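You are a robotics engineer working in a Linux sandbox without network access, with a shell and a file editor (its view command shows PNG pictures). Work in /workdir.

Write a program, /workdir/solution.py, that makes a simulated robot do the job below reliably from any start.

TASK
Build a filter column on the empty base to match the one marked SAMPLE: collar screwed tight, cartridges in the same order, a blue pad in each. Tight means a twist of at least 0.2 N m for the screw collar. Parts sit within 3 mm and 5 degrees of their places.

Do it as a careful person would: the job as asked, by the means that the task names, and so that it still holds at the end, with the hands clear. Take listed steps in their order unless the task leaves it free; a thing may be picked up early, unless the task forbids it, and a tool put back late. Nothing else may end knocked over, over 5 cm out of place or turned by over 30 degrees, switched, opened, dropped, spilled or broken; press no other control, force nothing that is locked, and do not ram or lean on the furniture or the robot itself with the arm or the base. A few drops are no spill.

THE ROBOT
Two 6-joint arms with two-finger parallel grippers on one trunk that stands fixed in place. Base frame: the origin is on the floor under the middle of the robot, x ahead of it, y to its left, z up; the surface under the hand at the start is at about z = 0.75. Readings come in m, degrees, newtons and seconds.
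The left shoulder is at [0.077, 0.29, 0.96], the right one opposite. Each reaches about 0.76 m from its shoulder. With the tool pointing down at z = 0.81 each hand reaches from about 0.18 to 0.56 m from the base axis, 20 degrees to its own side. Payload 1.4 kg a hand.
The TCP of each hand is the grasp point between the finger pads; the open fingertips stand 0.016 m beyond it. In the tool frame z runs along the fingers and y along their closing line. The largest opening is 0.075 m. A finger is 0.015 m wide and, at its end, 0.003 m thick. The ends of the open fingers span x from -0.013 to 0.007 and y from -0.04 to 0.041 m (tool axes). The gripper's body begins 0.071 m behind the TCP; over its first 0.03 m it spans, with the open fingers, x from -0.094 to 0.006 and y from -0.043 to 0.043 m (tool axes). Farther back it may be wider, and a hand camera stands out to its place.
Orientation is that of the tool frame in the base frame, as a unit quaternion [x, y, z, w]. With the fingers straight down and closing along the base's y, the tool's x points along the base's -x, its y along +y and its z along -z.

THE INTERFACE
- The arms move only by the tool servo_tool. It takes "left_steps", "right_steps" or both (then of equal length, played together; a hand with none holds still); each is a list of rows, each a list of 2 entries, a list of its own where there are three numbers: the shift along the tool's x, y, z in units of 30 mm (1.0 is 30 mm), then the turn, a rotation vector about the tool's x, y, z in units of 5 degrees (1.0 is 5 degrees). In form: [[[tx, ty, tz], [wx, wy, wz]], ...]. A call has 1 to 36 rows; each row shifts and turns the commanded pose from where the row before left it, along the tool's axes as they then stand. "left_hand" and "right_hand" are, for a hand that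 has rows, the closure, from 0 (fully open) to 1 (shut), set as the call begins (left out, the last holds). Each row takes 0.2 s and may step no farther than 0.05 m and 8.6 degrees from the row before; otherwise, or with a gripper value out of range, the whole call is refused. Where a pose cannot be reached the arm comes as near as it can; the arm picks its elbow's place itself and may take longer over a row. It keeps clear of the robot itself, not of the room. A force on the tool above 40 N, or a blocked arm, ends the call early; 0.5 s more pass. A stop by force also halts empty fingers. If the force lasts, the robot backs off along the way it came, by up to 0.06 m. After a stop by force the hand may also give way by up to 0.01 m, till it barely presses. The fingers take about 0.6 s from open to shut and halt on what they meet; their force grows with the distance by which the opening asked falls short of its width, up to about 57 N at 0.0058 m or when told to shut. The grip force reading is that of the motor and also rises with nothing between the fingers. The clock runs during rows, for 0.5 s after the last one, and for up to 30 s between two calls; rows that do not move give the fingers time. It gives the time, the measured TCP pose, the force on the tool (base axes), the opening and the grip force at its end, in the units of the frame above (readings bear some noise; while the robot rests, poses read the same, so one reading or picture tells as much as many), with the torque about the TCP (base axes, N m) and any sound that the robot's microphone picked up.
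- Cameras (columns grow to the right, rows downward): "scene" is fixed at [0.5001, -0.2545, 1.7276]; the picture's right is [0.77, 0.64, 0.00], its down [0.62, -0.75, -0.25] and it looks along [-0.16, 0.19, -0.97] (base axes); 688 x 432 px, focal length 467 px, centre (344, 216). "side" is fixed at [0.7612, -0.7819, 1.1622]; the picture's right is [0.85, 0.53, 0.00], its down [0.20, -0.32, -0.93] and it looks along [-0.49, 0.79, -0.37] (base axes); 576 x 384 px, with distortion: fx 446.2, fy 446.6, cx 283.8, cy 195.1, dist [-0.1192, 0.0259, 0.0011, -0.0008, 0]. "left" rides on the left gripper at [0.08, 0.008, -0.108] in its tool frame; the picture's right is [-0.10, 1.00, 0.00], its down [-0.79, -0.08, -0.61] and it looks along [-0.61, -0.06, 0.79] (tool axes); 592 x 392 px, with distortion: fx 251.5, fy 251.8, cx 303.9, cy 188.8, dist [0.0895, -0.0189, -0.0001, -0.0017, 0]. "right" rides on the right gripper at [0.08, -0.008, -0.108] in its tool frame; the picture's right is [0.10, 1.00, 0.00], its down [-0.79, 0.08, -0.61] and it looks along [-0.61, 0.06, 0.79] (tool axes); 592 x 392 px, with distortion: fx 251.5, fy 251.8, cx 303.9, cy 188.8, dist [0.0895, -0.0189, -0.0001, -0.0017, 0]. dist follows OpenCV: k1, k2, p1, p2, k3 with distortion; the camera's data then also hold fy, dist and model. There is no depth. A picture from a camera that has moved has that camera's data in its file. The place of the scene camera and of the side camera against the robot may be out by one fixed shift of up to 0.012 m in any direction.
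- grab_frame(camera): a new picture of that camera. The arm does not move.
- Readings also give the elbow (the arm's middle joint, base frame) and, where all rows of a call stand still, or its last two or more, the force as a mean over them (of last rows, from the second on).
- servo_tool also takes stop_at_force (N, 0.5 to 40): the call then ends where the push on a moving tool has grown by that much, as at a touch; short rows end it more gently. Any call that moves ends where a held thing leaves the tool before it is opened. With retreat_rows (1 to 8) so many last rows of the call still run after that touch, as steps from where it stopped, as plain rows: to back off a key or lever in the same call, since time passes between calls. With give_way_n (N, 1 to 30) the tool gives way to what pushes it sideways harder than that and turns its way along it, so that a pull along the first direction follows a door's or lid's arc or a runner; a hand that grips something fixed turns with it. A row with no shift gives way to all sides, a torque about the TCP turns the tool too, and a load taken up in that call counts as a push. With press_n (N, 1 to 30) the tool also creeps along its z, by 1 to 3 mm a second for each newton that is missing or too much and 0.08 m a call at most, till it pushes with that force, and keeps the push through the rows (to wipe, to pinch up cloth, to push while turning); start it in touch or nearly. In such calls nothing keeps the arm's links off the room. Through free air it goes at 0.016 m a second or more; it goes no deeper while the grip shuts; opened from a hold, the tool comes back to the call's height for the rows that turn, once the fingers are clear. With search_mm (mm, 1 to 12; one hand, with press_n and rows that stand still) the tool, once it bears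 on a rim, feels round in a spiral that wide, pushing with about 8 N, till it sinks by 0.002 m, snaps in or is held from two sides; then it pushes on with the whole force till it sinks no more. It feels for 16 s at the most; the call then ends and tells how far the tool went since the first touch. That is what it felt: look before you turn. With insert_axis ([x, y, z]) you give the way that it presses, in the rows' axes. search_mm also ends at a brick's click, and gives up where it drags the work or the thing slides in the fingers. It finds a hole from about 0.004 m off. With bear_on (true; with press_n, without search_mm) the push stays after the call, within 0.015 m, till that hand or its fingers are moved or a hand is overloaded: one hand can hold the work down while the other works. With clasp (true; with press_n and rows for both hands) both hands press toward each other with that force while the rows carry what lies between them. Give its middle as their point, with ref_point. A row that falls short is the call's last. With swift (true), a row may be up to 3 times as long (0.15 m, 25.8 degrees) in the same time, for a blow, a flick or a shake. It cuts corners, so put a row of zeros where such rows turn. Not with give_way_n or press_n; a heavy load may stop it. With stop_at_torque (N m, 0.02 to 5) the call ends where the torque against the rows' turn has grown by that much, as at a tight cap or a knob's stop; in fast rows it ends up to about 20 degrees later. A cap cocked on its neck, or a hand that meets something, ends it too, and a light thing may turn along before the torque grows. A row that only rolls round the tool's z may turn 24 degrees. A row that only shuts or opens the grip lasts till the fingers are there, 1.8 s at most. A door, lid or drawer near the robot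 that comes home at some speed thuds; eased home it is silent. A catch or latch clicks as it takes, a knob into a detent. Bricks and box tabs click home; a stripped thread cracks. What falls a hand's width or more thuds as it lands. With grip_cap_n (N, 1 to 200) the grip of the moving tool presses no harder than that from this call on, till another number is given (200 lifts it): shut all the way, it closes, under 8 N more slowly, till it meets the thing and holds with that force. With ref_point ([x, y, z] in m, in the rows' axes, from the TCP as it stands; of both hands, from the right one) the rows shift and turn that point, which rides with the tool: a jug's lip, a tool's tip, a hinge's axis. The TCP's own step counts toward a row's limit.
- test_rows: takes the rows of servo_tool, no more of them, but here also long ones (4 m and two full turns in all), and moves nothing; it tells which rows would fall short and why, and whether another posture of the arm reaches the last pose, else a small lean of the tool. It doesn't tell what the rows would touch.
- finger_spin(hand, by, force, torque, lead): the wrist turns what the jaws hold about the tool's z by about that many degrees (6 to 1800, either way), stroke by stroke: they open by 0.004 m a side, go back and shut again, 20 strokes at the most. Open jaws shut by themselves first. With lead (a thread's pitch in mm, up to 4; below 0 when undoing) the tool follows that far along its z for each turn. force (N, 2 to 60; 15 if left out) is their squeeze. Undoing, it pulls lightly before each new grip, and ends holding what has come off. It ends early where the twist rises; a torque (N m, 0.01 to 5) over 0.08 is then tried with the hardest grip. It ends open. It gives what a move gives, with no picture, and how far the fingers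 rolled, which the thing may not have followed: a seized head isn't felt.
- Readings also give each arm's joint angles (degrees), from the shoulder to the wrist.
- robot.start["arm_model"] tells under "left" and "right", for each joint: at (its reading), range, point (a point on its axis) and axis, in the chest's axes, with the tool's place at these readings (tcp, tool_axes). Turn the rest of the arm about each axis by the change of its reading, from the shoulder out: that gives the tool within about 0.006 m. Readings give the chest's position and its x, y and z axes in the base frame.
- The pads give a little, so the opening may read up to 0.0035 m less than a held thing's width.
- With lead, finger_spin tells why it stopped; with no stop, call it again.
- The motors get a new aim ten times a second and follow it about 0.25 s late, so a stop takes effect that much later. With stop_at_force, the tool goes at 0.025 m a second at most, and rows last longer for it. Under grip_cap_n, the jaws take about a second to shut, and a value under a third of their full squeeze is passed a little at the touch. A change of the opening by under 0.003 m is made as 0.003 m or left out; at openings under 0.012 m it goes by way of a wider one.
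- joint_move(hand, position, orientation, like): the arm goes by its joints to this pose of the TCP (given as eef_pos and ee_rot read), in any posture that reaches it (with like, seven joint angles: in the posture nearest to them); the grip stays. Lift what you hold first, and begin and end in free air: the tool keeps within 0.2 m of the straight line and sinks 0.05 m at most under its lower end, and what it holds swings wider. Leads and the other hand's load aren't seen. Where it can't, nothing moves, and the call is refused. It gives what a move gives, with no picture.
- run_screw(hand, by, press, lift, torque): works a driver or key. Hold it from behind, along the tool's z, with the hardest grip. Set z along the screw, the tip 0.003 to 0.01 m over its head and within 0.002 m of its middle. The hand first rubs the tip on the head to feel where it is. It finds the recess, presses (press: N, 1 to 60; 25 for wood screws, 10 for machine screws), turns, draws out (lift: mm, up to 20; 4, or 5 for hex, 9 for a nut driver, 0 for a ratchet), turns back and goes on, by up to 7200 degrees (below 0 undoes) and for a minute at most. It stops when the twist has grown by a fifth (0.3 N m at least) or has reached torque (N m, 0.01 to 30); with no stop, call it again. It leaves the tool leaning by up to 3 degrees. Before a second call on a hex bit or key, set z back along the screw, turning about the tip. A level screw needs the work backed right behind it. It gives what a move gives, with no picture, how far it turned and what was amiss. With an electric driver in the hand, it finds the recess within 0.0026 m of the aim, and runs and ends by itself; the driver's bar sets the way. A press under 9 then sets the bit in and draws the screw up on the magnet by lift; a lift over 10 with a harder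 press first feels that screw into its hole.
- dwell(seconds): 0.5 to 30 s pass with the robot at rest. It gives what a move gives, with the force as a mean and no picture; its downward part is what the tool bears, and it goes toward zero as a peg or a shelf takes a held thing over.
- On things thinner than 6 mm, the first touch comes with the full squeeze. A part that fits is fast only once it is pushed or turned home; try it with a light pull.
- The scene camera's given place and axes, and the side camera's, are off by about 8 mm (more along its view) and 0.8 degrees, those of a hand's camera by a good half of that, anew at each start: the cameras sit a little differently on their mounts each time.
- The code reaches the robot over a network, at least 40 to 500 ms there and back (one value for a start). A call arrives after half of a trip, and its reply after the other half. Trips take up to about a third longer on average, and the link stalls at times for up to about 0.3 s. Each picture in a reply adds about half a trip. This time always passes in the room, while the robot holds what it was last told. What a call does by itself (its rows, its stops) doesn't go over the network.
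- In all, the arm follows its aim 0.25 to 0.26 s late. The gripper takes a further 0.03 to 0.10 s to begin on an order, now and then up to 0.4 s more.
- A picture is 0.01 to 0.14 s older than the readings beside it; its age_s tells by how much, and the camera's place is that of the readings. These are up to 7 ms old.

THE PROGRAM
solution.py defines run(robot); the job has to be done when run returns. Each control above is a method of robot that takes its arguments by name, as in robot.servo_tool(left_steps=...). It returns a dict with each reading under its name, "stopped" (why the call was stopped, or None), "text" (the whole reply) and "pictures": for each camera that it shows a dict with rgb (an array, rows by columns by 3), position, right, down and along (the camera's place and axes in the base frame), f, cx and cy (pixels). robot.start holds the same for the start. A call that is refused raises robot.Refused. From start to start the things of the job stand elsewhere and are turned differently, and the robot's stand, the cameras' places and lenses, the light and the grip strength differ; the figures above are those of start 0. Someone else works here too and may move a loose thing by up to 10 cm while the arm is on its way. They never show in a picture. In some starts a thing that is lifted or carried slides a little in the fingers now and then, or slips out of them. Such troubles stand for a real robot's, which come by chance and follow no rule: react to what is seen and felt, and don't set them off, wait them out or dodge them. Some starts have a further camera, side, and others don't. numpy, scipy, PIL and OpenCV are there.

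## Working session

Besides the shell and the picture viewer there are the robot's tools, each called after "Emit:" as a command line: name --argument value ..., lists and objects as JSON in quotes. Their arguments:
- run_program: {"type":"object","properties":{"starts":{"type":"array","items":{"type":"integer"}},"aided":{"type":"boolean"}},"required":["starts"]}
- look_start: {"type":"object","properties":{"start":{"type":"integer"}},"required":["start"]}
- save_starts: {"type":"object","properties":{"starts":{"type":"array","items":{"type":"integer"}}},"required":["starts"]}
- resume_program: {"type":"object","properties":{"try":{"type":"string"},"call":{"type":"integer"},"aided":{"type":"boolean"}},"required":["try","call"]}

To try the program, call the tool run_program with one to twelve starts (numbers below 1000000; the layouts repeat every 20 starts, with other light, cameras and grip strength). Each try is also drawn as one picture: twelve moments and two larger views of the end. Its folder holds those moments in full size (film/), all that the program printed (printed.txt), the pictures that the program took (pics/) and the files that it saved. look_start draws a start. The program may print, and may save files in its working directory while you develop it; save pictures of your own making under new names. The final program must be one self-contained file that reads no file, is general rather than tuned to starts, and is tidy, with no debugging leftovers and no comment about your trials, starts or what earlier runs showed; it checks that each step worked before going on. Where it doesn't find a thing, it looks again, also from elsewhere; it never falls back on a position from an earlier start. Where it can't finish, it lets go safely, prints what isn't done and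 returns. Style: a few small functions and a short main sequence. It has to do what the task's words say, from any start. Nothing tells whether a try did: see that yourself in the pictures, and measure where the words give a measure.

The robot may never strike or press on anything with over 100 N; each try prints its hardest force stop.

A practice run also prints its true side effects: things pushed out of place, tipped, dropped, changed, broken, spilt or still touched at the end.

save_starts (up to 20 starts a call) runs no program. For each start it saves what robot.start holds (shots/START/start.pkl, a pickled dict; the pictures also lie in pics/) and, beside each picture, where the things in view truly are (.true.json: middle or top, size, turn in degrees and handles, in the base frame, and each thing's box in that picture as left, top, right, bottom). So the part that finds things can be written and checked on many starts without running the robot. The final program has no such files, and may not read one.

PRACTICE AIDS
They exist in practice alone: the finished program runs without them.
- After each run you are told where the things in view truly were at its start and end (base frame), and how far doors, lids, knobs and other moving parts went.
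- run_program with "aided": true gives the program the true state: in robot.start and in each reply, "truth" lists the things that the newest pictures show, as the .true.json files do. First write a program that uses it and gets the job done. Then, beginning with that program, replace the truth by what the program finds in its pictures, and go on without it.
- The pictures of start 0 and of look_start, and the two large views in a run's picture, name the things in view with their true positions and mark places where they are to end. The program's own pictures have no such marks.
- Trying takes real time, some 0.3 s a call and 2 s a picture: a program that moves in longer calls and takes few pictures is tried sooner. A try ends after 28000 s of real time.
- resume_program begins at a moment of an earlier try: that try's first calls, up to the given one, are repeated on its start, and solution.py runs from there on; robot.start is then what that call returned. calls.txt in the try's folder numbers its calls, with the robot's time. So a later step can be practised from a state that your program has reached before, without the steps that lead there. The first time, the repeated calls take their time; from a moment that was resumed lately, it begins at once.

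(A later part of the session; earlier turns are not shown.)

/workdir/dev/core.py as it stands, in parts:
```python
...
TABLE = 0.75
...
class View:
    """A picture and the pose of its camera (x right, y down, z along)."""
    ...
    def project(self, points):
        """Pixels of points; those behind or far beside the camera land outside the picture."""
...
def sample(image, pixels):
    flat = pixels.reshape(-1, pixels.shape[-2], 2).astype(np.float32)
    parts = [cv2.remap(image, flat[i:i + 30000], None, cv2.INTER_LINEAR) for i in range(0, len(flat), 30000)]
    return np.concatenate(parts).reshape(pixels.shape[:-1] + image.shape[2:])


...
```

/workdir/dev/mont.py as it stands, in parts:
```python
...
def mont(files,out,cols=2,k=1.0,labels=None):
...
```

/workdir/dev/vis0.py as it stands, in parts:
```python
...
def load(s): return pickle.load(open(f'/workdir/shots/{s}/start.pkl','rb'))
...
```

```bash
cd /workdir/dev; cat fit.py plan.py harness.py x0.py
```

```text
from core import *

# ---------------------------------------------------------------- outlines of the round parts

# Rings are (radius, height, side that shows: 1 near, -1 far, 0 both); walls are (radius, height, radius, height); mm.
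OUTLINES = {
    "base": ([(50.7, 10, 0), (51.8, 8.5, 1), (52, 1.5, 1), (25.3, 10, 0), (26, 49, 1), (26, 53, 1), (25, 56.3, -1)], [(25.4, 12, 25.4, 46)]),
    "collar": ([(20.7, 21.7, 0), (18.3, 21.4, -1), (28.6, 13.8, 0), (29, 1, 1), (11.5, 14, 1), (11.5, 11, -1), (21, 14, 1), (18.2, 14, -1)], [(29, 1, 29, 13)]),
    "cartridge": ([(20.7, 43.6, 0), (18.8, 43.6, 0), (21, 13.7, 1), (20.7, 8, 1), (17.8, 0.3, 1), (16.8, 26, -1)], [(21, 9, 21, 43)]),
    "pad": ([(17.5, 8, 0), (17.5, 0, 1)], [(17.5, 1, 17.5, 7)]),
    "hopper": ([(29, 38, 0), (27, 38, 0), (18.5, 0, 1)], [(29, 27, 29, 37), (21, 9, 28.5, 25)]),
    "cover": ([(29, 10, -1), (29, 6, 1), (7.5, 24, 0), (7.5, 10, 1)], [(7.5, 11, 7.5, 23)]),
}


def outline(kind, eye):
    """Points on the outline of a part as seen from eye, and the outline's direction there, in the part's frame."""
    rings, walls = OUTLINES[kind]
    points, along = [], []
    for radius, height, side in rings:
        angle = np.linspace(0, 2 * np.pi, int(3 * radius), endpoint=False)
        out = np.c_[np.cos(angle), np.sin(angle), 0 * angle]
        out = out[side * (out @ eye - radius / 1000) >= 0]
        points.append((out * radius + height * UP) / 1000)
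        along.append(np.cross(UP, out))
    for r0, z0, r1, z1 in walls:
        spread = np.arccos(np.clip((r0 + (1000 * eye[2] - z0) * (r1 - r0) / (z1 - z0)) / (1000 * np.hypot(*eye[:2])), -1, 1))
        for angle in np.arctan2(eye[1], eye[0]) + np.array([-spread, spread]):
            out = np.array([np.cos(angle), np.sin(angle), 0])
            ends = (out * r0 + z0 * UP) / 1000, (out * r1 + z1 * UP) / 1000
            points.append(np.linspace(*ends, int((z1 - z0) / 2) + 1))
            along.append(np.tile(ends[1] - ends[0], (len(points[-1]), 1)))
    along = np.vstack(along)
    return np.vstack(points), along / np.linalg.norm(along, axis=1, keepdims=True)


def edge_field(rgb, blur):
    """How clearly an edge runs through each pixel, as a vector at twice the angle of its normal."""
    image = cv2.GaussianBlur(np.log(rgb.astype(np.float32) + 20), (0, 0), blur)
    grey = image.mean(2, keepdims=True)
    field = 0
    for channels, floor in ((grey, 0.02), (image - grey, 0.015)):
        gx, gy = (cv2.Scharr(channels, -1, *d, scale=1 / 32).reshape(channels.shape) for d in ((1, 0), (0, 1)))
        xx, yy, xy = (gx * gx).sum(2), (gy * gy).sum(2), (gx * gy).sum(2)
        field = field + np.dstack([xx - yy, 2 * xy]) / (cv2.GaussianBlur(xx + yy, (0, 0), 2.5 * blur) + (floor / blur) ** 2)[..., None]
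    return field


def outline_scores(view, kind, T, changes, blur):
    """How well the picture's edges follow the part's outline, for each small change of its pose T."""
    if blur not in view.edges:
        view.edges[blur] = edge_field(view.rgb, blur)
    points, along = outline(kind, apply(np.linalg.inv(T), view.T[:3, 3]))
    points, along = points @ T[:3, :3].T, along @ T[:3, :3].T
    way = view.project(T[:3, 3] + points + 0.001 * along) - view.project(T[:3, 3] + points)
    double = 2 * np.arctan2(way[:, 1], way[:, 0])
    moved = T[:3, 3] + changes[:, None, :3] + points @ np.swapaxes(turn(changes[:, 3:]), 1, 2)
    pixels = view.project(moved)
    field, shown = sample(view.edges[blur], pixels), sample(view.shown, pixels)
    return -(shown * (field[..., 0] * np.cos(double) + field[..., 1] * np.sin(double))).sum(1) / np.maximum(shown.sum(1), 0.5 * len(points))


def fit_outline(views, kind, T, spread, pull=0.0):
    """The pose near T whose outline fits the views best, and its score. The rows of spread span the freedom."""
    random, spread = np.random.default_rng(0), np.asarray(spread)
    best, shape = np.zeros(len(spread)), np.eye(len(spread))
    for count, blur in [(1500, 1.6), (400, 1.6)] + [(250, 0.8)] * 6:
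        tries = np.vstack([best, best + random.normal(size=(count, len(best))) @ shape.T])
        score = np.mean([outline_scores(view, kind, nudged(T, best @ spread), (tries - best) @ spread, blur) for view in views], 0)
        order = np.argsort(pull * (tries ** 2).sum(1) - score)[:12]
        best, value = tries[order[0]], score[order[0]]
        near = tries[order] - best
        shape = np.linalg.cholesky(near.T @ near / 12 + 0.04 * shape @ shape.T)
    return nudged(T, best @ spread), value
from fit import *

# ---------------------------------------------------------------- keeping clear

# Each kind of thing as standing cylinders: (radius, top).
SHAPES = {"base": [(0.052, 0.009), (0.026, 0.056)], "sample": [(0.06, 0.035), (0.03, 0.26)], "collar": [(0.029, 0.022)],
          "cartridge": [(0.021, 0.044)], "pad": [(0.0175, 0.008)], "hopper": [(0.029, 0.038)], "cover": [(0.029, 0.009), (0.008, 0.024)]}
OPEN = 0.075


class Thing:
    def __init__(self, kind, position, colour=None):
        self.kind, self.colour, self.T = kind, colour, pose(position=position)

    @property
    def position(self):
        return self.T[:3, 3]


def hand_shape(opening):
    """Balls (x, y, z, radius) that cover the fingers, the gripper's body and its camera, in the tool frame."""
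    finger = [(7, 3, 16), (-5, 3, 16), (8, 7, 0), (-18, 7, 0), (8, 12, -20), (-37, 12, -20), (8, 22, -42),
              (-30, 22, -42), (-62, 22, -42), (8, 38, -62), (-45, 38, -62), (-100, 38, -60)]
    balls = [(x, side * (500 * opening + y), z, 0) for x, thickness, z in finger for y in (0, thickness) for side in (-1, 1)]
    balls += [(x, y, -82, 22) for x in (-14, -76) for y in (-24, 24)] + [(-44, 0, -125, 50), (-44, 0, -175, 48)]
    balls += [(45, 0, -122, 8)] + [(88, y, -120, 16) for y in (-20, 20)]
    return np.array(balls) / 1000


def part_shape(kind, grip):
    """Balls that cover a part which is held at the pose grip in the tool frame."""
    angle = np.arange(8) * np.pi / 4
    radius, top = SHAPES[kind][0]
    points = np.vstack([np.c_[radius * np.cos(angle), radius * np.sin(angle), np.full(8, z)] for z in (0, top)])
    return np.c_[apply(grip, points), np.zeros(16)]


def clearance(arm, q, balls, things, table=True):
    """For each joint vector, the least distance of the hand's balls and the forearm from the things."""
    T, _, joints = arm.forward(q)
    share = np.linspace(0, 1, 6)[:, None]
    forearm = joints[..., 2:3, :] * share + joints[..., 3:4, :] * (1 - share)
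    points = apply(arm.foot(), np.concatenate([apply(T, balls[:, :3]), forearm, joints[..., 4:5, :]], -2))
    x, y, z = np.moveaxis(points, -1, 0)
    distance = np.maximum(x - 0.17, z - 0.925) + (np.abs(y - arm.points[0, 1]) < 0) * 1.0
    if table:
        distance = np.minimum(distance, np.maximum(z - TABLE, 0.25 - x))
    for thing in things:
        radial = np.hypot(x - thing.position[0], y - thing.position[1])
        for radius, top in SHAPES[thing.kind]:
            beside, above = radial - radius, z - thing.position[2] - top
            distance = np.minimum(distance, np.where((beside > 0) & (above > 0), np.hypot(beside, above), np.maximum(beside, above)))
    return (distance - np.r_[balls[:, 3], [0.042] * 7]).min(-1)


def route(arm, goal, balls, things, pace=1.0):
    """A smooth path in joint space to goal that keeps clear of the things, or None."""
    start, random = arm.q, np.random.default_rng(0)
    ends = clearance(arm, np.array([start, goal]), balls, things)
    t = np.linspace(0, 1, 200)[:, None]
    blend = np.hstack([(1 - t) ** 3, 3 * t * (1 - t) ** 2, 3 * t * t * (1 - t), t ** 3])
    bends = random.normal(size=(600, 2, 6)) * np.linspace(0, 0.8, 600)[:, None, None] * [1, 1, 1, 0.7, 0.4, 0.4]
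    bends[::2, 1] = bends[::2, 0]
    for bend in bends:
        handles = np.linspace(start, goal, 4)
        handles[1:3] = np.clip(handles[1:3] + bend, *arm.limits)
        curve = blend @ handles
        T = arm.forward(curve[::5])[0]
        gone = [np.linalg.norm(T[:, :3, 3] - T[end, :3, 3], axis=1) for end in (0, -1)]
        needed = np.minimum(0.03, np.minimum(ends[0] + 0.3 * gone[0], ends[1] + 0.3 * gone[1]) - 0.003)
        if (clearance(arm, curve[::5], balls, things) > needed).all():
            return paced(arm, curve, pace)
    return None


def paced(arm, curve, pace):
    """Rows along a finely sampled curve of joint vectors, easing in and out."""
    T = arm.forward(curve)[0]
    steps = offset(T[1:], T[:-1])
    gone = np.r_[0, np.cumsum(np.maximum(np.linalg.norm(steps[:, :3], axis=1) / 0.04, np.linalg.norm(steps[:, 3:], axis=1) / 0.1))]
    share = np.linspace(0, 1, int(1.5 * gone[-1] / pace) + 4)[1:]
    return np.stack([np.interp(gone[-1] * share ** 2 * (3 - 2 * share), gone, joint) for joint in curve.T], 1)

import pickle, os, time, sys
np.set_printoptions(precision=2, suppress=True, linewidth=200)
RESUME=None
class Rec:
    def __init__(s, robot):
        s.robot=robot; s.Refused=robot.Refused; s.out=open('notes.txt','w'); s.old=[]
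        if RESUME: s.old=pickle.load(open(f'/workdir/runs/{RESUME[0]}/log.pkl','rb'))[:RESUME[1]+1]
        s.start=s.old[0][2] if s.old else robot.start; s.log=[('start',{},s.start)]
    def __getattr__(s,name):
        def call(**kw):
            if len(s.log)<len(s.old):
                n,k,r=s.old[len(s.log)]
                assert n==name and all(np.shape(k[x])==np.shape(kw[x]) and np.allclose(k[x],kw[x],atol=2e-3) for x in k if 'steps' in x),('replay differs',len(s.log))
            else: r=getattr(s.robot,name)(**kw)
            s.log.append((name,kw,r)); return r
        return call
    def note(s,*a):
        print(f'[{len(s.log)-1}]',*a,file=s.out,flush=True)
    def save(s): pickle.dump(s.log,open('log.pkl','wb'))
def run(robot):
    global note
    rec=Rec(robot); note=rec.note
    try: experiment(rec)
    except Exception:
        import traceback; traceback.print_exc(file=sys.stdout)
    finally: rec.save()

KEEP=[]
PARK=np.radians([-50,-10,125,45,90,0])
def guess(a,T):
    w=apply(T,np.array([[-.044,0,-.22]]))[...,0,:]-a.points[0]; h=np.arctan2(w[...,1],w[...,0]); q=np.zeros(h.shape+(6,))+np.radians([0,-10,80,50,90,0]); q[...,0]=h*np.sign(a.axes[0,2]); return q
def goto(a,T,things,balls=None,opening=None):
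    q,ok=a.joints_for(T,guess(a,T)); assert ok,T
    p=route(a,q,hand_shape(a.gap) if balls is None else balls,things); assert p is not None
    s=a.follow(p,opening)
    if s: note('goto',s)
def look(a,tag=''):
    v=a.look(); d=offset(v.T,a.camera_pose(v)[0])
    if not v.located or a.calibration.surprise>30: note('look',tag,v.located,a.calibration.surprise,a.rest[:3,3]*1000)
    b=hand_shape(a.gap); tool=v.T@np.linalg.inv(a.lens); f=b[b[:,3]==0][:,:3]
    for side in (-1,1): v.hide(apply(tool,f[f[:,1]*side>0]))
    v.hide(apply(tool,np.r_[f[f[:,2]<-.05],f[f[:,2]<-.05]-[0,0,.04]]))
    KEEP.append((tag,a.name,{**v.__dict__,'edges':{},'shown':v.shown.copy()},a.T,a.gap)); return v
def step(a,T,share=.5,**kw):
    q=a.joints_for(T,a.q)[0]; m=a.aims_for([q],share)[0]; return a.send([(m+a.aim)/2,m],**kw)
def settle(a,T,point=np.zeros(3),tol=.0006,tries=8,ztol=.001):
    for n in range(tries+1):
        e=apply(a.T,point)-apply(T,point)
        if np.hypot(*e[:2])<tol and abs(e[2])<ztol or n==tries: break
        a.steer(T,point)
    note('settle',n,e*1000,np.degrees(offset(a.T,T)[3:]))
def slide(a,T,stp=.006,opening=None):
    s=a.follow(a.line(T,stp),opening)
    if s: note('slide',s)
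def grip(a,opening,cap=None):
    a.send([a.aim]*4,opening,**({'grip_cap_n':cap} if cap else {})); note('grip',opening,a.gap,a.reply[a.name+'_finger_force'],a.reply['stopped'])
def prelude(robot):
    cal=Calibration(); arms={h:Arm(robot,h,cal) for h in HANDS}; R,L=arms['right'],arms['left']
    for a in arms.values():
        a.follow(a.sweep(np.r_[a.q[0],PARK[1:]])); a.follow(a.sweep(PARK))
    sc=View(robot.grab_frame(camera='scene')['pictures']['scene']); cal.map_from(sc)
    P=lambda k,x,y,c=None:Thing(k,[x,y,TABLE],c)
    things=[P('base',.541,-.086),P('collar',.322,-.116),P('cartridge',.351,-.353),P('cartridge',.406,-.158),P('cartridge',.5,-.211),P('cartridge',.38,-.257),
            P('pad',.42,-.079),P('pad',.397,.012),P('pad',.391,.125),P('pad',.362,.249),P('hopper',.316,.109),P('cover',.437,-.379),P('sample',.482,.254)]
    for y,p,x in [(0,5,[.33,-.3,.95]),(60,20,[.4,-.25,.92]),(-20,25,[.4,-.15,.9]),(30,35,[.55,-.2,.95]),(70,15,[.4,-.4,1.0]),(10,15,[.35,-.2,.86])]:
        goto(R,pose(tool_axes(y,p),x),things); look(R,'cal')
    return cal,R,L,things
def held_at(axes,pos,point): return pose(axes,pos-axes@point)
XY=np.eye(6)[:2]

def wide(v,thing,reach=.11):
    g=np.mgrid[-reach:reach:.002,-reach:reach:.002].reshape(2,-1).T; ch=np.c_[g,np.zeros((len(g),4))]
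    sc=outline_scores(v,thing.kind,thing.T,ch,1.6); T,s=fit_outline([v],thing.kind,nudged(thing.T,ch[np.argmax(sc)]),XY*.003)
    note('wide',thing.kind,(T[:3,3]-thing.position)*1000,s); thing.T=T

def wrench(a): return np.array(a.reply[a.name+'_contact_force']),np.array(a.reply[a.name+'_torque'])
GRIPS={'collar':(.058,.003,.006,30),'cartridge':(.042,.016,.012,20),'pad':(.035,.003,.003,8),'hopper':(.058,.022,.008,20),'cover':(.015,.012,.006,20)}
def inhand(a,th,hold,tag='held'):
    v=look(a,tag+' '+th.kind); tool=v.T@np.linalg.inv(a.lens); sp=np.zeros((4,6)); sp[:3,:3]=np.eye(3)*.0015; sp[3,3:]=tool[:3,1]*.03
    T,s=fit_outline([v],th.kind,tool@hold,sp,.02); new=np.linalg.inv(tool)@T; note(tag,th.kind,new[:3,3]*1000,'%.2f'%s,'tilt',np.degrees(T[:2,2])); v.hide(apply(T,outline(th.kind,apply(np.linalg.inv(T),v.T[:3,3]))[0])); return new,v
def pick(a,th,things,yaw,pitch):
    w,low,d,F=GRIPS[th.kind]; ax=tool_axes(yaw,pitch); pt=np.array([.002,0,.016-d]); h=low+d*np.cos(np.radians(pitch))+.005*np.sin(np.radians(pitch)); H=SHAPES[th.kind][-1][1]
    op=min(.075,w+.025); vs=[]
    for y,p,dz in ((yaw-30,max(pitch-20,10),.075),(yaw,pitch,.035)):
        goto(a,held_at(tool_axes(y,p),th.position+(H+dz)*UP,pt),things); vs.append(look(a,'see '+th.kind)); wide(vs[-1],th,.11 if len(vs)==1 and th.kind in('collar','cover','hopper') else .02)
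    G=held_at(ax,th.position+h*UP,pt)
    slide(a,raised(G,H-low+.008),.005,op); settle(a,raised(G,H-low+.006),pt,.0015,3,.004); slide(a,raised(G,.005),.004); settle(a,G,pt); vs.append(look(a,'pre '+th.kind))
    th.T,s=fit_outline(vs[-2:],th.kind,th.T,XY*.002)
    grip(a,0,F); hold=np.linalg.inv(a.T)@th.T; note('expected',hold[:3,3]*1000); hold,_=inhand(a,th,hold,'gripped')
    slide(a,raised(G,.06)); things.remove(th); hold,_=inhand(a,th,hold); return hold
def upright(hold,yaw,pos):
    up=hold[:3,2]; return held_at(tool_axes(yaw,np.degrees(np.arctan2(-up[0],-up[2]))),pos,hold[:3,3])
def carry(a,th,hold,things,top,yaw,z,miss=(0,0,0)):
    balls=np.vstack([hand_shape(a.gap),part_shape(th.kind,hold)]); H=top.position[2]+SHAPES[top.kind][-1][1]; at=lambda z:upright(hold,yaw,np.r_[top.position[:2],z]+miss)
    goto(a,at(H+.035),things,balls); hold,v=inhand(a,th,hold)
    if top.kind=='base': wide(v,top,.01)
    else: T,s=fit_outline([v],top.kind,top.T,XY*.003); note('top',(T[:3,3]-top.position)*1000,s)
    slide(a,at(H+.01),.004); settle(a,at(H+.005),hold[:3,3],ztol=.002); hold,v=inhand(a,th,hold)
    T,s=fit_outline([v],top.kind,top.T,XY*.002); note('top',(T[:3,3]-top.position)*1000,s)
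    goal=np.r_[top.position[:2],TABLE+z]; err=lambda:(apply(a.T,hold[:3,3])-goal)*1000; zz=apply(a.T,hold[:3,3])[2]
    while zz>goal[2]-.004:
        zz-=.002; a.steer(at(max(zz,apply(a.T,hold[:3,3])[2]-.003)),hold[:3,3]); note(' down',err(),wrench(a)[0],np.degrees(a.aim-a.reading))
    return hold,err
def push(a,hold,err,forces):
    for F in forces:
        a.press([a.q]*5,hold[:3,3],F); note(' push',F,err(),wrench(a)[0],a.reply['stopped'],a.reply['text'].count('ound'))
def leave(a,th,things,top,z):
    grip(a,min(.075,GRIPS[th.kind][0]+.02)); look(a,'left '+th.kind); slide(a,raised(a.T,.06)); v=look(a,'left '+th.kind)
    th.T=pose(position=np.r_[top.position[:2],TABLE+z]); T,s=fit_outline([v],th.kind,th.T,np.eye(6)[:3]*.002); note('placed',th.kind,(T[:3,3]-th.position)*1000,s); things.append(th)
```

```bash
cd /workdir/dev; cat e8.py e9.py e10.py joints.py replay.py ringmap.py mont.py t_reach.py; cat ../truth.py; ls ../runs ../shots ../shots/0 ../shots/0/pics
```

```text
def experiment(robot):
  try:
    cal,R,L,things=prelude(robot); base,collar,c1,c2,c3,c4,p1,p2,p3,p4,hopper,cover,_=things
    for y,p,dz in ((20,20,.11),(60,30,.10),(20,40,.08)):
        goto(R,pose(tool_axes(y,p),base.position+dz*UP),things); wide(look(R,'base'),base)
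    cal.fix_map(); P=30
    hold=pick(R,collar,things,30,P); hold,err=carry(R,collar,hold,things,base,60,.048); pt=hold[:3,3]
    at=lambda y,z:upright(hold,y,np.r_[base.position[:2],z]); z=apply(R.T,pt)[2]; base_t=[]; done=False
    for k in range(9):
        F=4 if k<4 else 18
        R.press([R.q]*4,pt,F)
        for y0 in range(60,-40,-20):
            path=R.joints_for(np.array([at(y,min(z,apply(R.T,pt)[2])) for y in np.linspace(y0,y0-20,6)[1:]]),R.q)[0]
            R.press(path,pt,F); note(' turn',y0-20,err(),*wrench(R),np.degrees(R.aim-R.strain-R.reading)[3:],R.reply['stopped'])
            if wrench(R)[1][2]>.55: done=True; break
        R.press([R.q]*4,pt,0); grip(R,.075)
        if done: break
        R.follow(R.joints_for(np.array([at(y,z+.004) for y in np.linspace(-40,60,21)[1:]]),R.q)[0])
        v=look(R,'stroke'); collar.T,s=fit_outline([v],'collar',pose(position=np.r_[base.position[:2],z]),np.eye(6)[:3]*.002); B,sb=fit_outline([v],'base',base.T,XY*.002)
        note('collar',(collar.position-base.position)*1000,s,'base',(B[:3,3]-base.position)*1000,sb); z=collar.position[2]; base.T=B
        settle(R,at(60,z),pt,.001,4,.0015); grip(R,0)
    leave(R,collar,things,base,.046); wide(look(R,'base'),base,.02); collar.T[:2,3]=base.position[:2]
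    hold=pick(R,c1,things,0,P); hold,err=carry(R,c1,hold,things,collar,25,.060); push(R,hold,err,(5,10,15,20,0))
    inhand(R,c1,hold,'pushed'); leave(R,c1,things,collar,.060)
    hold=pick(R,p1,things,30,P); hold,err=carry(R,p1,hold,things,c1,25,.104); leave(R,p1,things,c1,.086)
    hold=pick(R,c3,things,10,P); hold,err=carry(R,c3,hold,things,c1,25,.096,miss=(.002,0,0)); push(R,hold,err,(5,10,15,20,0))
    inhand(R,c3,hold,'pushed'); leave(R,c3,things,c1,.096)
  finally: pickle.dump(KEEP,open('keep.pkl','wb'))
def experiment(robot):
  try:
    cal,R,L,things=prelude(robot); base,collar,c1,c2,c3,c4,p1,p2,p3,p4,hopper,cover,_=things
    for y,p,dz in ((20,20,.11),(60,30,.10),(20,40,.08)):
        goto(R,pose(tool_axes(y,p),base.position+dz*UP),things); wide(look(R,'base'),base)
    cal.fix_map(); P=30
    hold=pick(R,collar,things,30,P); hold,err=carry(R,collar,hold,things,base,60,.048); pt=hold[:3,3]
    at=lambda y,z:upright(hold,y,np.r_[base.position[:2],z]); z=apply(R.T,pt)[2]; base_t=[]; done=False
    for k in range(9):
        F=4 if k<4 else 18
        R.press([R.q]*4,pt,F)
        for y0 in range(60,-40,-20):
            path=R.joints_for(np.array([at(y,min(z,apply(R.T,pt)[2])) for y in np.linspace(y0,y0-20,6)[1:]]),R.q)[0]
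            R.press(path,pt,F); note(' turn',y0-20,err(),*wrench(R),np.degrees(R.aim-R.strain-R.reading)[3:],R.reply['stopped'])
            if wrench(R)[1][2]>.55: done=True; break
        R.press([R.q]*4,pt,0); grip(R,.075)
        if done: break
        R.follow(R.joints_for(np.array([at(y,z+.004) for y in np.linspace(-40,60,21)[1:]]),R.q)[0])
        v=look(R,'stroke'); collar.T,s=fit_outline([v],'collar',pose(position=np.r_[base.position[:2],z]),np.eye(6)[:3]*.002); B,sb=fit_outline([v],'base',base.T,XY*.002)
        note('collar',(collar.position-base.position)*1000,s,'base',(B[:3,3]-base.position)*1000,sb); z=collar.position[2]; base.T=B
        settle(R,at(60,z),pt,.001,4,.0015); grip(R,0)
    leave(R,collar,things,base,.046); wide(look(R,'base'),base,.02); collar.T,s=fit_outline([View0(-1)],'collar',collar.T,XY*.003); base.T[:2,3]=collar.position[:2]
    GRIPS['cartridge']=(.042,.016,.012,50)
    hold=pick(R,c1,things,0,P); hold,err=carry2(R,c1,hold,things,collar,25,.060); push2(R,hold,err,(3,6,9,12))
    inhand(R,c1,hold,'pushed'); leave(R,c1,things,collar,.060)
    hold=pick(R,p1,things,30,P); hold,err=carry2(R,p1,hold,things,c1,25,.102); leave(R,p1,things,c1,.086)
    hold=pick(R,c3,things,10,P); hold,err=carry2(R,c3,hold,things,c1,25,.096,miss=(0,.002,0)); push2(R,hold,err,(3,6,9,12))
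    inhand(R,c3,hold,'pushed'); leave(R,c3,things,c1,.096)
  finally: pickle.dump(KEEP,open('keep.pkl','wb'))
def View0(i):
    v=View.__new__(View); v.__dict__=dict(KEEP[i][2]); return v
def carry2(a,th,hold,things,top,yaw,z,miss=(0,0,0)):
    balls=np.vstack([hand_shape(a.gap),part_shape(th.kind,hold)]); H=top.position[2]+SHAPES[top.kind][-1][1]; at=lambda z:upright(hold,yaw,np.r_[top.position[:2],z]+miss)
    goto(a,at(H+.035),things,balls); hold,v=inhand(a,th,hold)
    T,s=fit_outline([v],top.kind,top.T,XY*.003); note('top',(T[:3,3]-top.position)*1000,s)
    slide(a,at(H+.01),.004); settle(a,at(H+.007),hold[:3,3],tol=.001,tries=4,ztol=.004); hold,v=inhand(a,th,hold)
    T,s=fit_outline([v],top.kind,top.T,XY*.002); note('top',(T[:3,3]-top.position)*1000,s)
    goal=np.r_[top.position[:2],TABLE+z]; err=lambda:(apply(a.T,hold[:3,3])-goal)*1000; zs=[99,99]
    for n in range(12):
        p=apply(a.T,hold[:3,3]); T=at(p[2]-.002)
        if p[2]<H+.0005: T[:2,3]+=p[:2]-top.position[:2]-np.array(miss[:2])
        a.steer(T,hold[:3,3]); note(' down',err(),wrench(a)[0][2],np.degrees(a.aim-a.reading)); zs.append(err()[2])
        if zs[-3]-zs[-1]<.7 and n>3 or zs[-1]<(0 if th.kind=='pad' else -2): break
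    return hold,err
def push2(a,hold,err,forces):
    for F in forces+(0,):
        lead=np.radians([0,1.1*(F>0),0,0,0,0]); aim=a.reading+lead-F*a.jacobian_at(hold[:3,3],a.q)[2]/a.STIFFNESS
        a.send(np.linspace(a.aim,aim,6)[1:]); note(' push',F,err(),wrench(a)[0],a.reply['stopped'],[k for k in a.reply if 'ound' in k])
def experiment(robot):
    cal=Calibration(); R=Arm(robot,'right',cal); L=Arm(robot,'left',cal)
    for a in (L,):
        a.follow(a.sweep(np.r_[a.q[0],PARK[1:]])); a.follow(a.sweep(PARK))
    rng=np.random.default_rng(0)
    for yaw,pitch,p in ((25,30,[.54,-.1,.87]),(10,42,[.6,-.15,1.0]),(-10,25,[.36,-.33,.85])):
        T=pose(tool_axes(yaw,pitch),p); q=R.joints_for(T,guess(R,T))[0]; R.follow(R.sweep(q))
        J=R.jacobian_at(np.zeros(3),q); s=np.where(J[2]>0,-1,1); s[[0,4,5]]=1
        for name,d,back,fwd in (('d.8 2/2',.8,2,2),('d.8 2/4',.8,2,4),('d.5 2/3',.5,2,3),('d1.2 3/4',1.2,3,4)):
            lag=s*R.FRICTION; E=[];LG=[]
            for k in range(8):
                Tk=nudged(T,np.r_[rng.normal(size=3)*.001,0,0,0]); qk=R.joints_for(Tk,q)[0]; aim=qk+lag
                away=aim-s*(2*R.FRICTION+np.radians(d)*np.array([.6,.8,1,1.2,1,1]))
                R.send(np.vstack([np.linspace(R.aim,away,back+1)[1:],[away],np.linspace(away,aim,fwd+1)[1:]]))
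                E.append(offset(R.T,Tk)[:3]@tool_axes(yaw,0)*1000); lag=R.aim-R.reading if k<1 else .4*lag+.6*(R.aim-R.reading); LG.append(np.degrees(R.aim-R.reading))
            E=np.array(E); LG=np.array(LG); note(name,'first',E[0],'rms',np.sqrt((E[1:]**2).mean(0)),'lag',LG[1:].mean(0),'sd',LG[1:].std(0))
        # shoulder only descent
        aim=R.reading+lag*[0,1,0,0,0,0]; q0=R.reading; R.send([aim,aim]); note('centred',np.degrees(R.reading-q0))
        for k in range(5):
            q0=R.reading; aim=aim+np.radians([0,.5,0,0,0,0]); R.send(np.linspace(R.aim,aim,3)[1:]); note('down',np.degrees(R.reading-q0),np.degrees(R.aim-R.reading)[1])
from core import *
import pickle
np.set_printoptions(precision=2, suppress=True, linewidth=200)
def trace(run,hand='right'):
    """yields (call index, aims (n,6), reading, reply)"""
    log=pickle.load(open(f'/workdir/runs/{run}/log.pkl','rb'))
    class R: start=log[0][2]
    a=Arm(R,hand,Calibration()); out=[]; T=a.forward(a.aim)[0]; q=a.aim
    for i,(n,k,r) in enumerate(log):
        if n=='servo_tool' and hand+'_steps' in k:
            aims=[]
            for sh,w in k[hand+'_steps']:
                T=T@pose(turn(np.radians(5*np.array(w))),np.array(sh)*.03); q=a.inverse(T,q)[0]; aims.append(q)
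            a.take(r); out.append((i,np.array(aims),a.reading,r))
            if r['stopped']: q=a.reading; T=a.forward(q)[0]
    return a,out
if __name__=='__main__':
    import sys
    a,o=trace(sys.argv[1]); prev=None
    for i,aims,rd,r in o:
        if prev is not None and int(sys.argv[2])<=i<=int(sys.argv[3]): print(i,len(aims),'daim',np.degrees(aims[-1]-prev[0]),'dq',np.degrees(rd-prev[1]),'lag',np.degrees(aims[-1]-rd))
        prev=(aims[-1],rd)
    print(np.degrees(rd))
import pickle,numpy as np
class End(Exception): pass
class Replay:
    class Refused(Exception): pass
    def __init__(s,d,quiet=True):
        s.log=pickle.load(open(f'/workdir/runs/{d}/log.pkl','rb')); s.start=s.log[0][2]; s.i=0; s.quiet=quiet
    def __getattr__(s,name):
        def call(**kw):
            s.i+=1
            if s.i>=len(s.log): raise End()
            n,k,r=s.log[s.i]
            if n!=name: raise End(f'call {s.i}: {name} vs {n}')
            return r
        return call
    def note(s,*a):
        if not s.quiet: print(f'[{s.i}]',*a)
from t_fit import *
def ringmap(views,T,rr,zz,blur=.7):
    out=np.zeros((2,len(zz),len(rr))); cnt=np.zeros_like(out)
    a=np.linspace(0,2*np.pi,90,endpoint=False); o=np.c_[np.cos(a),np.sin(a),0*a]
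    for v in views:
        if blur not in v.edges: v.edges[blur]=edge_field(v.rgb,blur)
        eye=apply(np.linalg.inv(T),v.T[:3,3])
        P=(rr[None,:,None,None]*o+zz[:,None,None,None]*UP)/1000
        uv=v.project(apply(T,P.reshape(-1,3))).reshape(len(zz),len(rr),90,2)
        w=np.roll(uv,-1,2)-np.roll(uv,1,2); d=2*np.arctan2(w[...,1],w[...,0]); f=sample(v.edges[blur],uv)
        s=-(f[...,0]*np.cos(d)+f[...,1]*np.sin(d)); ins=v.inside(uv)
        near=(o@eye>0)
        for k,m in enumerate((near,~near)):
            out[k]+=(s*ins*m).sum(-1); cnt[k]+=(ins*m).sum(-1)
    return out/np.maximum(cnt,20)
def show(M,rr,zz,k=3,top=2.0):
    ims=[]
    for m in M:
        im=cv2.applyColorMap(np.clip(m[::-1]/top*255,0,255).astype(np.uint8),cv2.COLORMAP_INFERNO); im=cv2.resize(im,None,fx=k,fy=k,interpolation=cv2.INTER_CUBIC)
        st=rr[1]-rr[0]
        for r in range(int(np.ceil(rr[0]/5))*5,int(rr[-1])+1,5):
            x=int(((r-rr[0])/st+.5)*k); cv2.putText(im,str(r),(x-8,im.shape[0]-3),0,.35,(255,255,255))
            for z in range(int(np.ceil(zz[0]/5))*5,int(zz[-1])+1,5):
                y=int(((zz[-1]-z)/st+.5)*k); cv2.circle(im,(x,y),1,(0,255,0),-1); cv2.putText(im,str(z),(0,y+4),0,.35,(255,255,255))
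        ims.append(im)
    return np.hstack(ims)
if __name__=='__main__':
    V,cal=pickle.load(open('/tmp/v4.pkl','rb')); V=[v for t,v in V if t!='press' and v.located]
    keep=pickle.load(open('../runs/005_start0/keep.pkl','rb'))[0]; V5=[mkview(k[2]) for k in keep]; V5=[v for v in V5 if v.located]
    for v in V+V5: v.edges={}
    ims=[];lab=[]
    for kind,xy,VV,rr,zz in (('collar',(.322,-.116),V,(8,33),(-3,27)),('base',(.541,-.086),V,(18,56),(-3,60)),('cartridge',(.5,-.211),V,(12,26),(-3,48)),('cover',(.437,-.379),V,(4,33),(-3,28)),('hopper',(.316,.109),V5,(8,33),(-3,42))):
        c=np.r_[xy,.77]
        vs=[v for v in VV if v.inside(v.project(c[None]),30)[0] and np.linalg.norm(v.T[:3,3]-c)<.3]
        vs=[v for v in vs if fit_outline([v],kind,pose(position=[*xy,TABLE]),XY(.01))[1]>.6]
        T,s=fit_outline(vs,kind,pose(position=[*xy,TABLE]),XY(.01)); print(kind,len(vs),s,[int(np.degrees(np.arctan2(v.T[2,3]-.77,np.linalg.norm(v.T[:2,3]-T[:2,3])))) for v in vs])
        rr=np.arange(*rr,.25); zz=np.arange(*zz,.25); ims.append(show(ringmap(vs,T,rr,zz),rr,zz,k=2)); lab.append(kind)
    mont(ims,'/tmp/m.png',3,1,lab)
import sys,cv2,numpy as np
def mont(files,out,cols=2,k=1.0,labels=None):
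    ims=[cv2.imread(f) if isinstance(f,str) else f for f in files]
    ims=[cv2.resize(i,None,fx=k,fy=k,interpolation=cv2.INTER_CUBIC if k>1 else cv2.INTER_AREA) for i in ims]
    H=max(i.shape[0] for i in ims);W=max(i.shape[1] for i in ims)
    rows=(len(ims)+cols-1)//cols
    c=np.zeros((rows*H,cols*W,3),np.uint8)
    for n,i in enumerate(ims):
        y,x=n//cols*H,n%cols*W
        c[y:y+i.shape[0],x:x+i.shape[1]]=i
        l=labels[n] if labels else (files[n].split('/')[-1] if isinstance(files[n],str) else str(n))
        cv2.putText(c,str(l),(x+4,y+16),0,.5,(0,0,0),3);cv2.putText(c,str(l),(x+4,y+16),0,.5,(0,255,255),1)
    cv2.imwrite(out,c)
if __name__=='__main__':
    mont(sys.argv[3:],'/tmp/m.png',int(sys.argv[1]),float(sys.argv[2]))
from plan import *
import pickle,sys,os
os.chdir('/workdir'); sys.path.append('/workdir'); from truth import truth
np.set_printoptions(precision=1, suppress=True, linewidth=200)
def guess(a,T):
    w=apply(T,np.array([[-.044,0,-.22]]))[...,0,:]-a.points[0]; h=np.arctan2(w[...,1],w[...,0]); q=np.zeros(h.shape+(6,))+np.radians([0,-10,80,50,90,0]); q[...,0]=h*np.sign(a.axes[0,2]); return q
def easy(a,q):
    d=np.degrees(q); return (d[...,2]>30)&(np.abs(d[...,3])<83)&(np.abs(d[...,4]-90)<70)&(np.abs(d[...,5])<110)
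for s in range(20):
    class R: start=pickle.load(open(f'/workdir/shots/{s}/start.pkl','rb'))
    cal=Calibration(); b=[t for t in truth(s) if 'base' in t['name']][0]['centre']; out=[]
    for h in HANDS:
        a=Arm(R,h,cal); yaws=np.arange(-180,180,10); ps=np.arange(0,70,2.5)
        for z in (.056+.022,.2+.02,.25+.025):
            T=np.array([[pose(tool_axes(y,p),[b[0],b[1],TABLE+z]) for y in yaws] for p in ps]); q,ok=a.inverse(T,guess(a,T)); ok&=easy(a,q)
            i=np.argmax(ok.any(1)) if ok.any() else -1
            out.append(f'{h[0]} z{z:.2f}: {ps[i]:4.1f}'+(f' span{[int(ok[k].sum()*10) for k in (0,4,8,12)]}' if z<.1 and h=='right' else ''))
    print(s,b[:2],' | '.join(out))
import json,glob,numpy as np
def truth(s):
    out=[]
    for cam in ['scene','side','left','right']:
        try: j=json.load(open(f'shots/{s}/pics/000_{cam}.true.json'))
        except: continue
        for t in j['things']:
            if not any(o['name']==t['name'] and np.allclose(o['centre'],t['centre'],atol=.004) for o in out): out.append(t)
    return out
if __name__=='__main__':
    for s in range(20):
        T=truth(s)
        print(s,len(T))
        print('   ','; '.join(f"{t['name'].split()[0] if 'cart' in t['name'] else t['name'].split()[-1]} {t['centre'][0]:.3f},{t['centre'][1]:.3f}"+(f" z{t['foot_top_z']} yaw{t['yaw']}" if 'column' in t['name'] else '') for t in T))
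../runs:
002_start0
003_start0
003_start1
004_start0
005_start0
006_start0
007_start0
008_start0
009_start0
010_start0
011_start0
012_start0

../shots:
0
1
10
11
12
13
14
15
16
17
18
19
2
3
4
5
6
7
8
9

../shots/0:
pics
start.pkl

../shots/0/pics:
000_left.json
000_left.png
000_left.true.json
000_right.json
000_right.png
000_right.true.json
000_scene.json
000_scene.png
000_scene.true.json
000_side.json
000_side.png
000_side.true.json
```

View /workdir/start0/pics/000_scene.png

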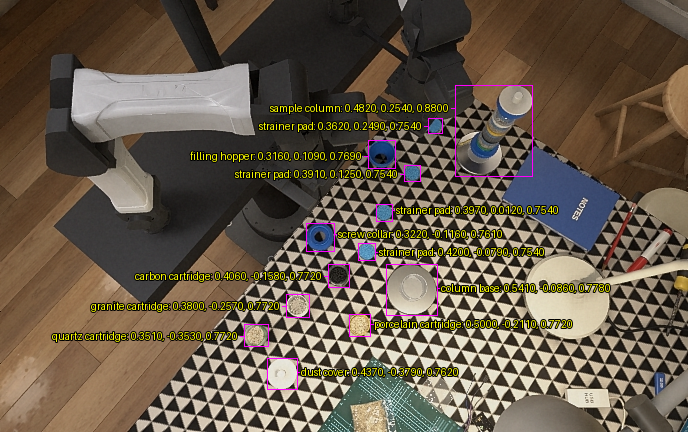

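View /workdir/start0/pics/000_side.png

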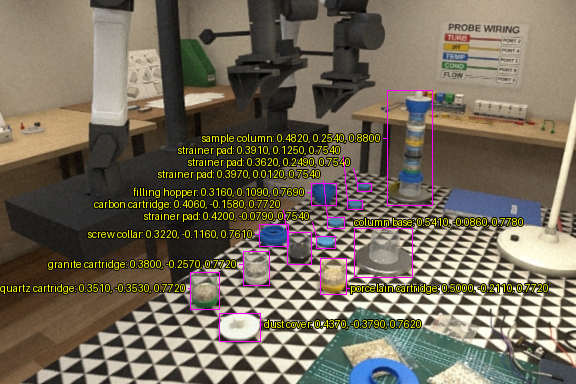

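```bash
cd /workdir/dev; cat > t_rect.py <<'E'
from plan import *
import pickle,sys,os
from mont import mont
os.chdir('/workdir'); sys.path.append('/workdir'); from truth import truth
ims=[]
for s in map(int,sys.argv[1:]):
    v=View(pickle.load(open(f'shots/{s}/start.pkl','rb'))['pictures']['scene'])
    x,y=np.meshgrid(np.arange(.82,.22,-.002),np.arange(.5,-.6,-.002),indexing='ij')
    ims.append(sample(v.rgb,v.project(np.stack([x,y,0*x+TABLE],-1)))[...,::-1])
mont(ims,'/tmp/m.png',3,1.0,sys.argv[1:])
E
python3 t_rect.py 1 2 3 5 8 11 14 15 17 18 19 7; cat /workdir/shots/3/pics/000_scene.true.json | head -c 1500
```

```text
{"time_s": 0.0, "things": [{"name": "column base", "centre": [0.559, -0.144, 0.778], "size": [0.104, 0.104, 0.056], "yaw": 146.0, "tilt": 0, "foot_top_z": [0.75, 0.806], "box": [358, 238, 402, 282]}, {"name": "quartz cartridge", "centre": [0.492, -0.408, 0.772], "size": [0.042, 0.042, 0.044], "yaw": 118.0, "tilt": 0, "foot_top_z": [0.75, 0.794], "box": [276, 326, 297, 347]}, {"name": "strainer pad", "centre": [0.357, 0.081, 0.754], "size": [0.035, 0.035, 0.008], "yaw": 167.0, "tilt": 0, "foot_top_z": [0.75, 0.758], "box": [357, 139, 370, 152]}, {"name": "carbon cartridge", "centre": [0.497, -0.273, 0.772], "size": [0.042, 0.042, 0.044], "yaw": -48.0, "tilt": 0, "foot_top_z": [0.75, 0.794], "box": [316, 277, 335, 298]}, {"name": "strainer pad", "centre": [0.351, -0.046, 0.754], "size": [0.035, 0.035, 0.008], "yaw": -105.0, "tilt": 0, "foot_top_z": [0.75, 0.758], "box": [326, 174, 340, 188]}, {"name": "porcelain cartridge", "centre": [0.374, -0.289, 0.772], "size": [0.042, 0.042, 0.044], "yaw": -84.0, "tilt": 0, "foot_top_z": [0.75, 0.794], "box": [268, 252, 288, 273]}, {"name": "strainer pad", "centre": [0.417, 0.212, 0.754], "size": [0.035, 0.035, 0.008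], "yaw": 157.0, "tilt": 0, "foot_top_z": [0.75, 0.758], "box": [404, 114, 418, 127]}, {"name": "granite cartridge", "centre": [0.576, -0.267, 0.772], "size": [0.042, 0.042, 0.044], "yaw": 38.0, "tilt": 0, "foot_top_z": [0.75, 0.794], "box": [346, 296, 365, 317]}, {"name": "strainer pad", "centre": [0.358, 0.231, 0.754], "size"
```

View /tmp/m.png

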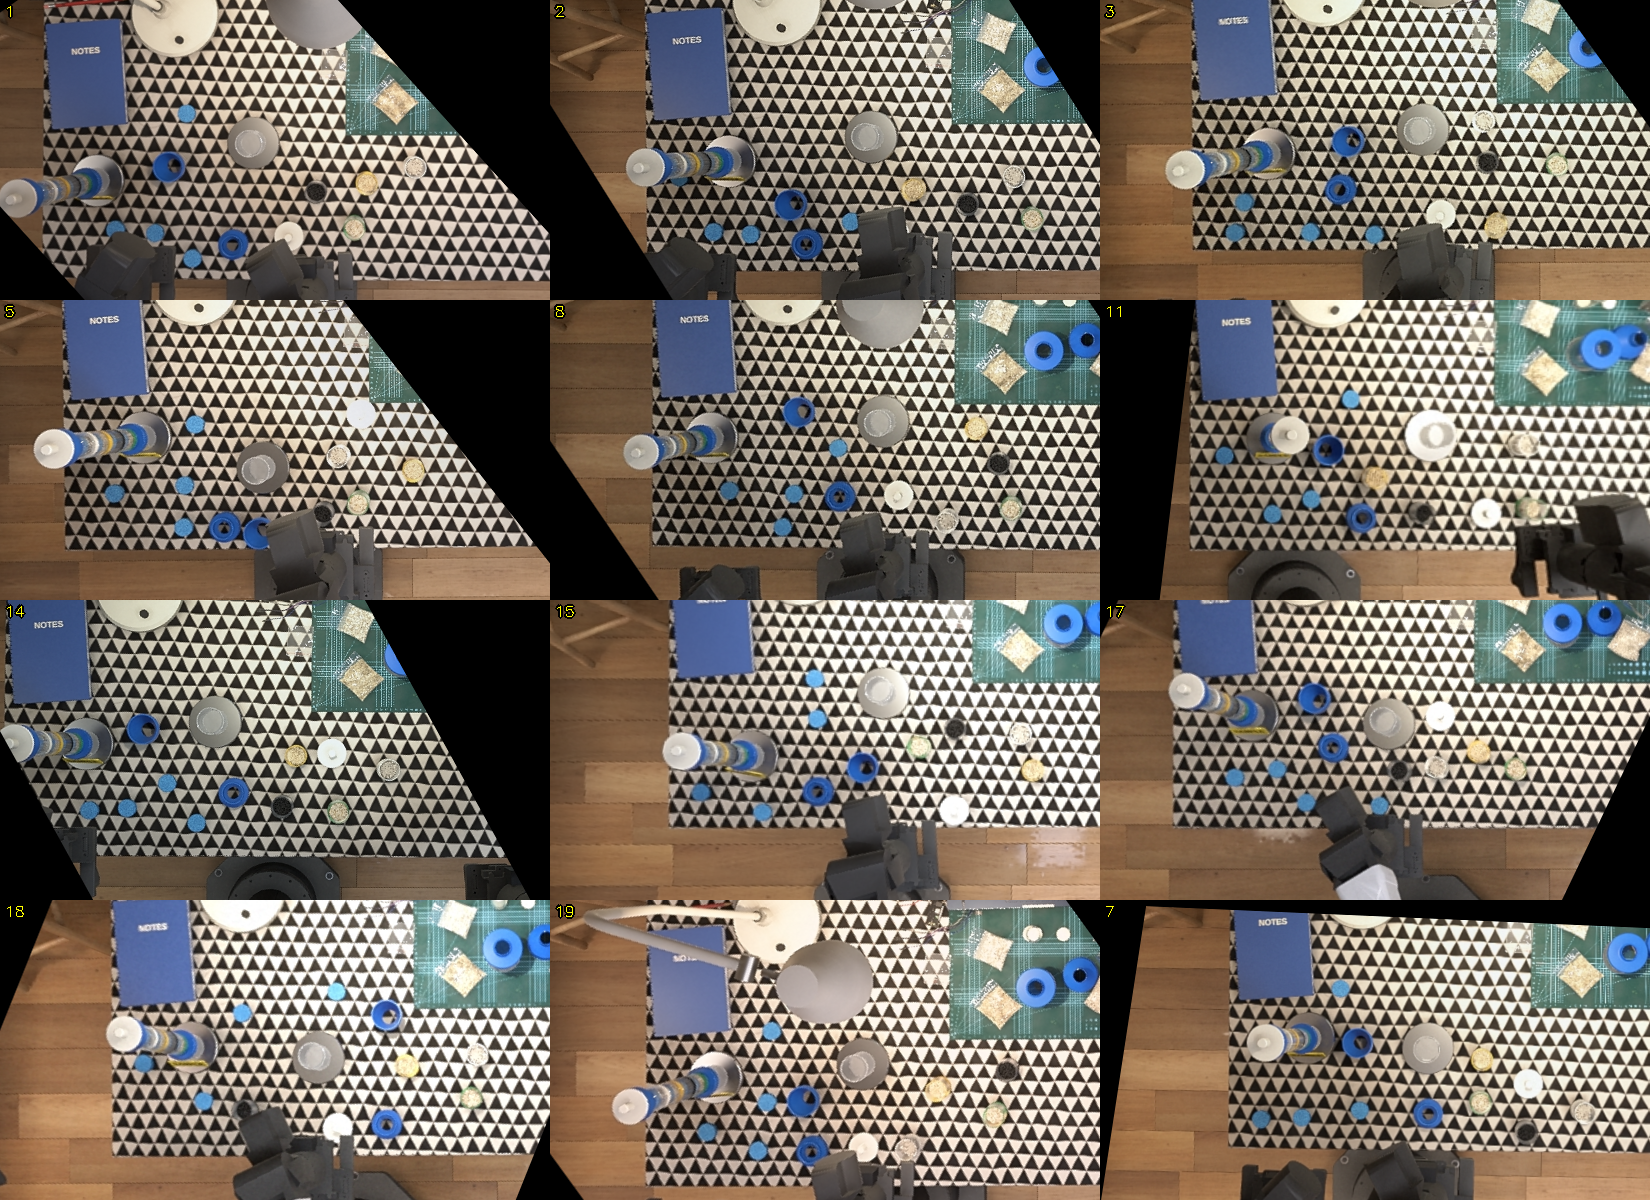

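Emit:
save_starts --starts '[20,21,22,23,24,25,26,27,28,29,30,31,32,33,34,35,36,37,38,39]'

```text
shots/20: start.pkl, pics/000_scene.true.json, pics/000_right.true.json, pics/000_left.true.json, pics/000_side.true.json
shots/21: start.pkl, pics/000_scene.true.json, pics/000_right.true.json, pics/000_left.true.json, pics/000_side.true.json
shots/22: start.pkl, pics/000_scene.true.json, pics/000_right.true.json, pics/000_left.true.json, pics/000_side.true.json
shots/23: start.pkl, pics/000_scene.true.json, pics/000_right.true.json, pics/000_left.true.json, pics/000_side.true.json
shots/24: start.pkl, pics/000_scene.true.json, pics/000_right.true.json, pics/000_left.true.json, pics/000_side.true.json
shots/25: start.pkl, pics/000_scene.true.json, pics/000_right.true.json, pics/000_left.true.json, pics/000_side.true.json
shots/26: start.pkl, pics/000_scene.true.json, pics/000_right.true.json, pics/000_left.true.json, pics/000_side.true.json
shots/27: start.pkl, pics/000_scene.true.json, pics/000_right.true.json, pics/000_left.true.json, pics/000_side.true.json
shots/28: start.pkl, pics/000_scene.true.json, pics/000_right.true.json, pics/000_left.true.json, pics/000_side.true.json
shots/29: start.pkl, pics/000_scene.true.json, pics/000_right.true.json, pics/000_left.true.json, pics/000_side.true.json
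shots/30: start.pkl, pics/000_scene.true.json, pics/000_right.true.json, pics/000_left.true.json, pics/000_side.true.json
shots/31: start.pkl, pics/000_scene.true.json, pics/000_right.true.json, pics/000_left.true.json, pics/000_side.true.json
shots/32: start.pkl, pics/000_scene.true.json, pics/000_right.true.json, pics/000_left.true.json, pics/000_side.true.json
shots/33: start.pkl, pics/000_scene.true.json, pics/000_right.true.json, pics/000_left.true.json, pics/000_side.true.json
shots/34: start.pkl, pics/000_scene.true.json, pics/000_right.true.json, pics/000_left.true.json, pics/000_side.true.json
shots/35: start.pkl, pics/000_scene.true.json, pics/000_right.true.json, pics/000_left.true.json, pics/000_side.true.json
shots/36: start.pkl, pics/000_scene.true.json, pics/000_right.true.json, pics/000_left.true.json, pics/000_side.true.json
shots/37: start.pkl, pics/000_scene.true.json, pics/000_right.true.json, pics/000_left.true.json, pics/000_side.true.json
shots/38: start.pkl, pics/000_scene.true.json, pics/000_right.true.json, pics/000_left.true.json, pics/000_side.true.json
shots/39: start.pkl, pics/000_scene.true.json, pics/000_right.true.json, pics/000_left.true.json, pics/000_side.true.json
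```

```bash
cd /workdir/dev; cat > t_h.py <<'E'
from plan import *
import pickle,sys,os
from mont import mont
keep=pickle.load(open('../runs/005_start0/keep.pkl','rb'))[0]
print([(k[0],k[1]) for k in keep])
ims=[k[2]['rgb'][...,::-1] for k in keep]
mont(ims[:12],'/tmp/m.png',3,1.0,[k[0] for k in keep[:12]])
E
python3 t_h.py
```

```text
[('cal', 'left'), ('cal', 'left'), ('cal', 'left'), ('cal', 'left'), ('cal', 'left'), ('cal', 'left'), ('cal', 'right'), ('cal', 'right'), ('cal', 'right'), ('cal', 'right'), ('cal', 'right'), ('cal', 'right'), ('hopper', 'left'), ('grip', 'left'), ('grip', 'left'), ('gripL', 'right'), ('hopper', 'left'), ('hopper', 'left'), ('sample', 'left'), ('sample', 'left'), ('sample', 'left')]
```

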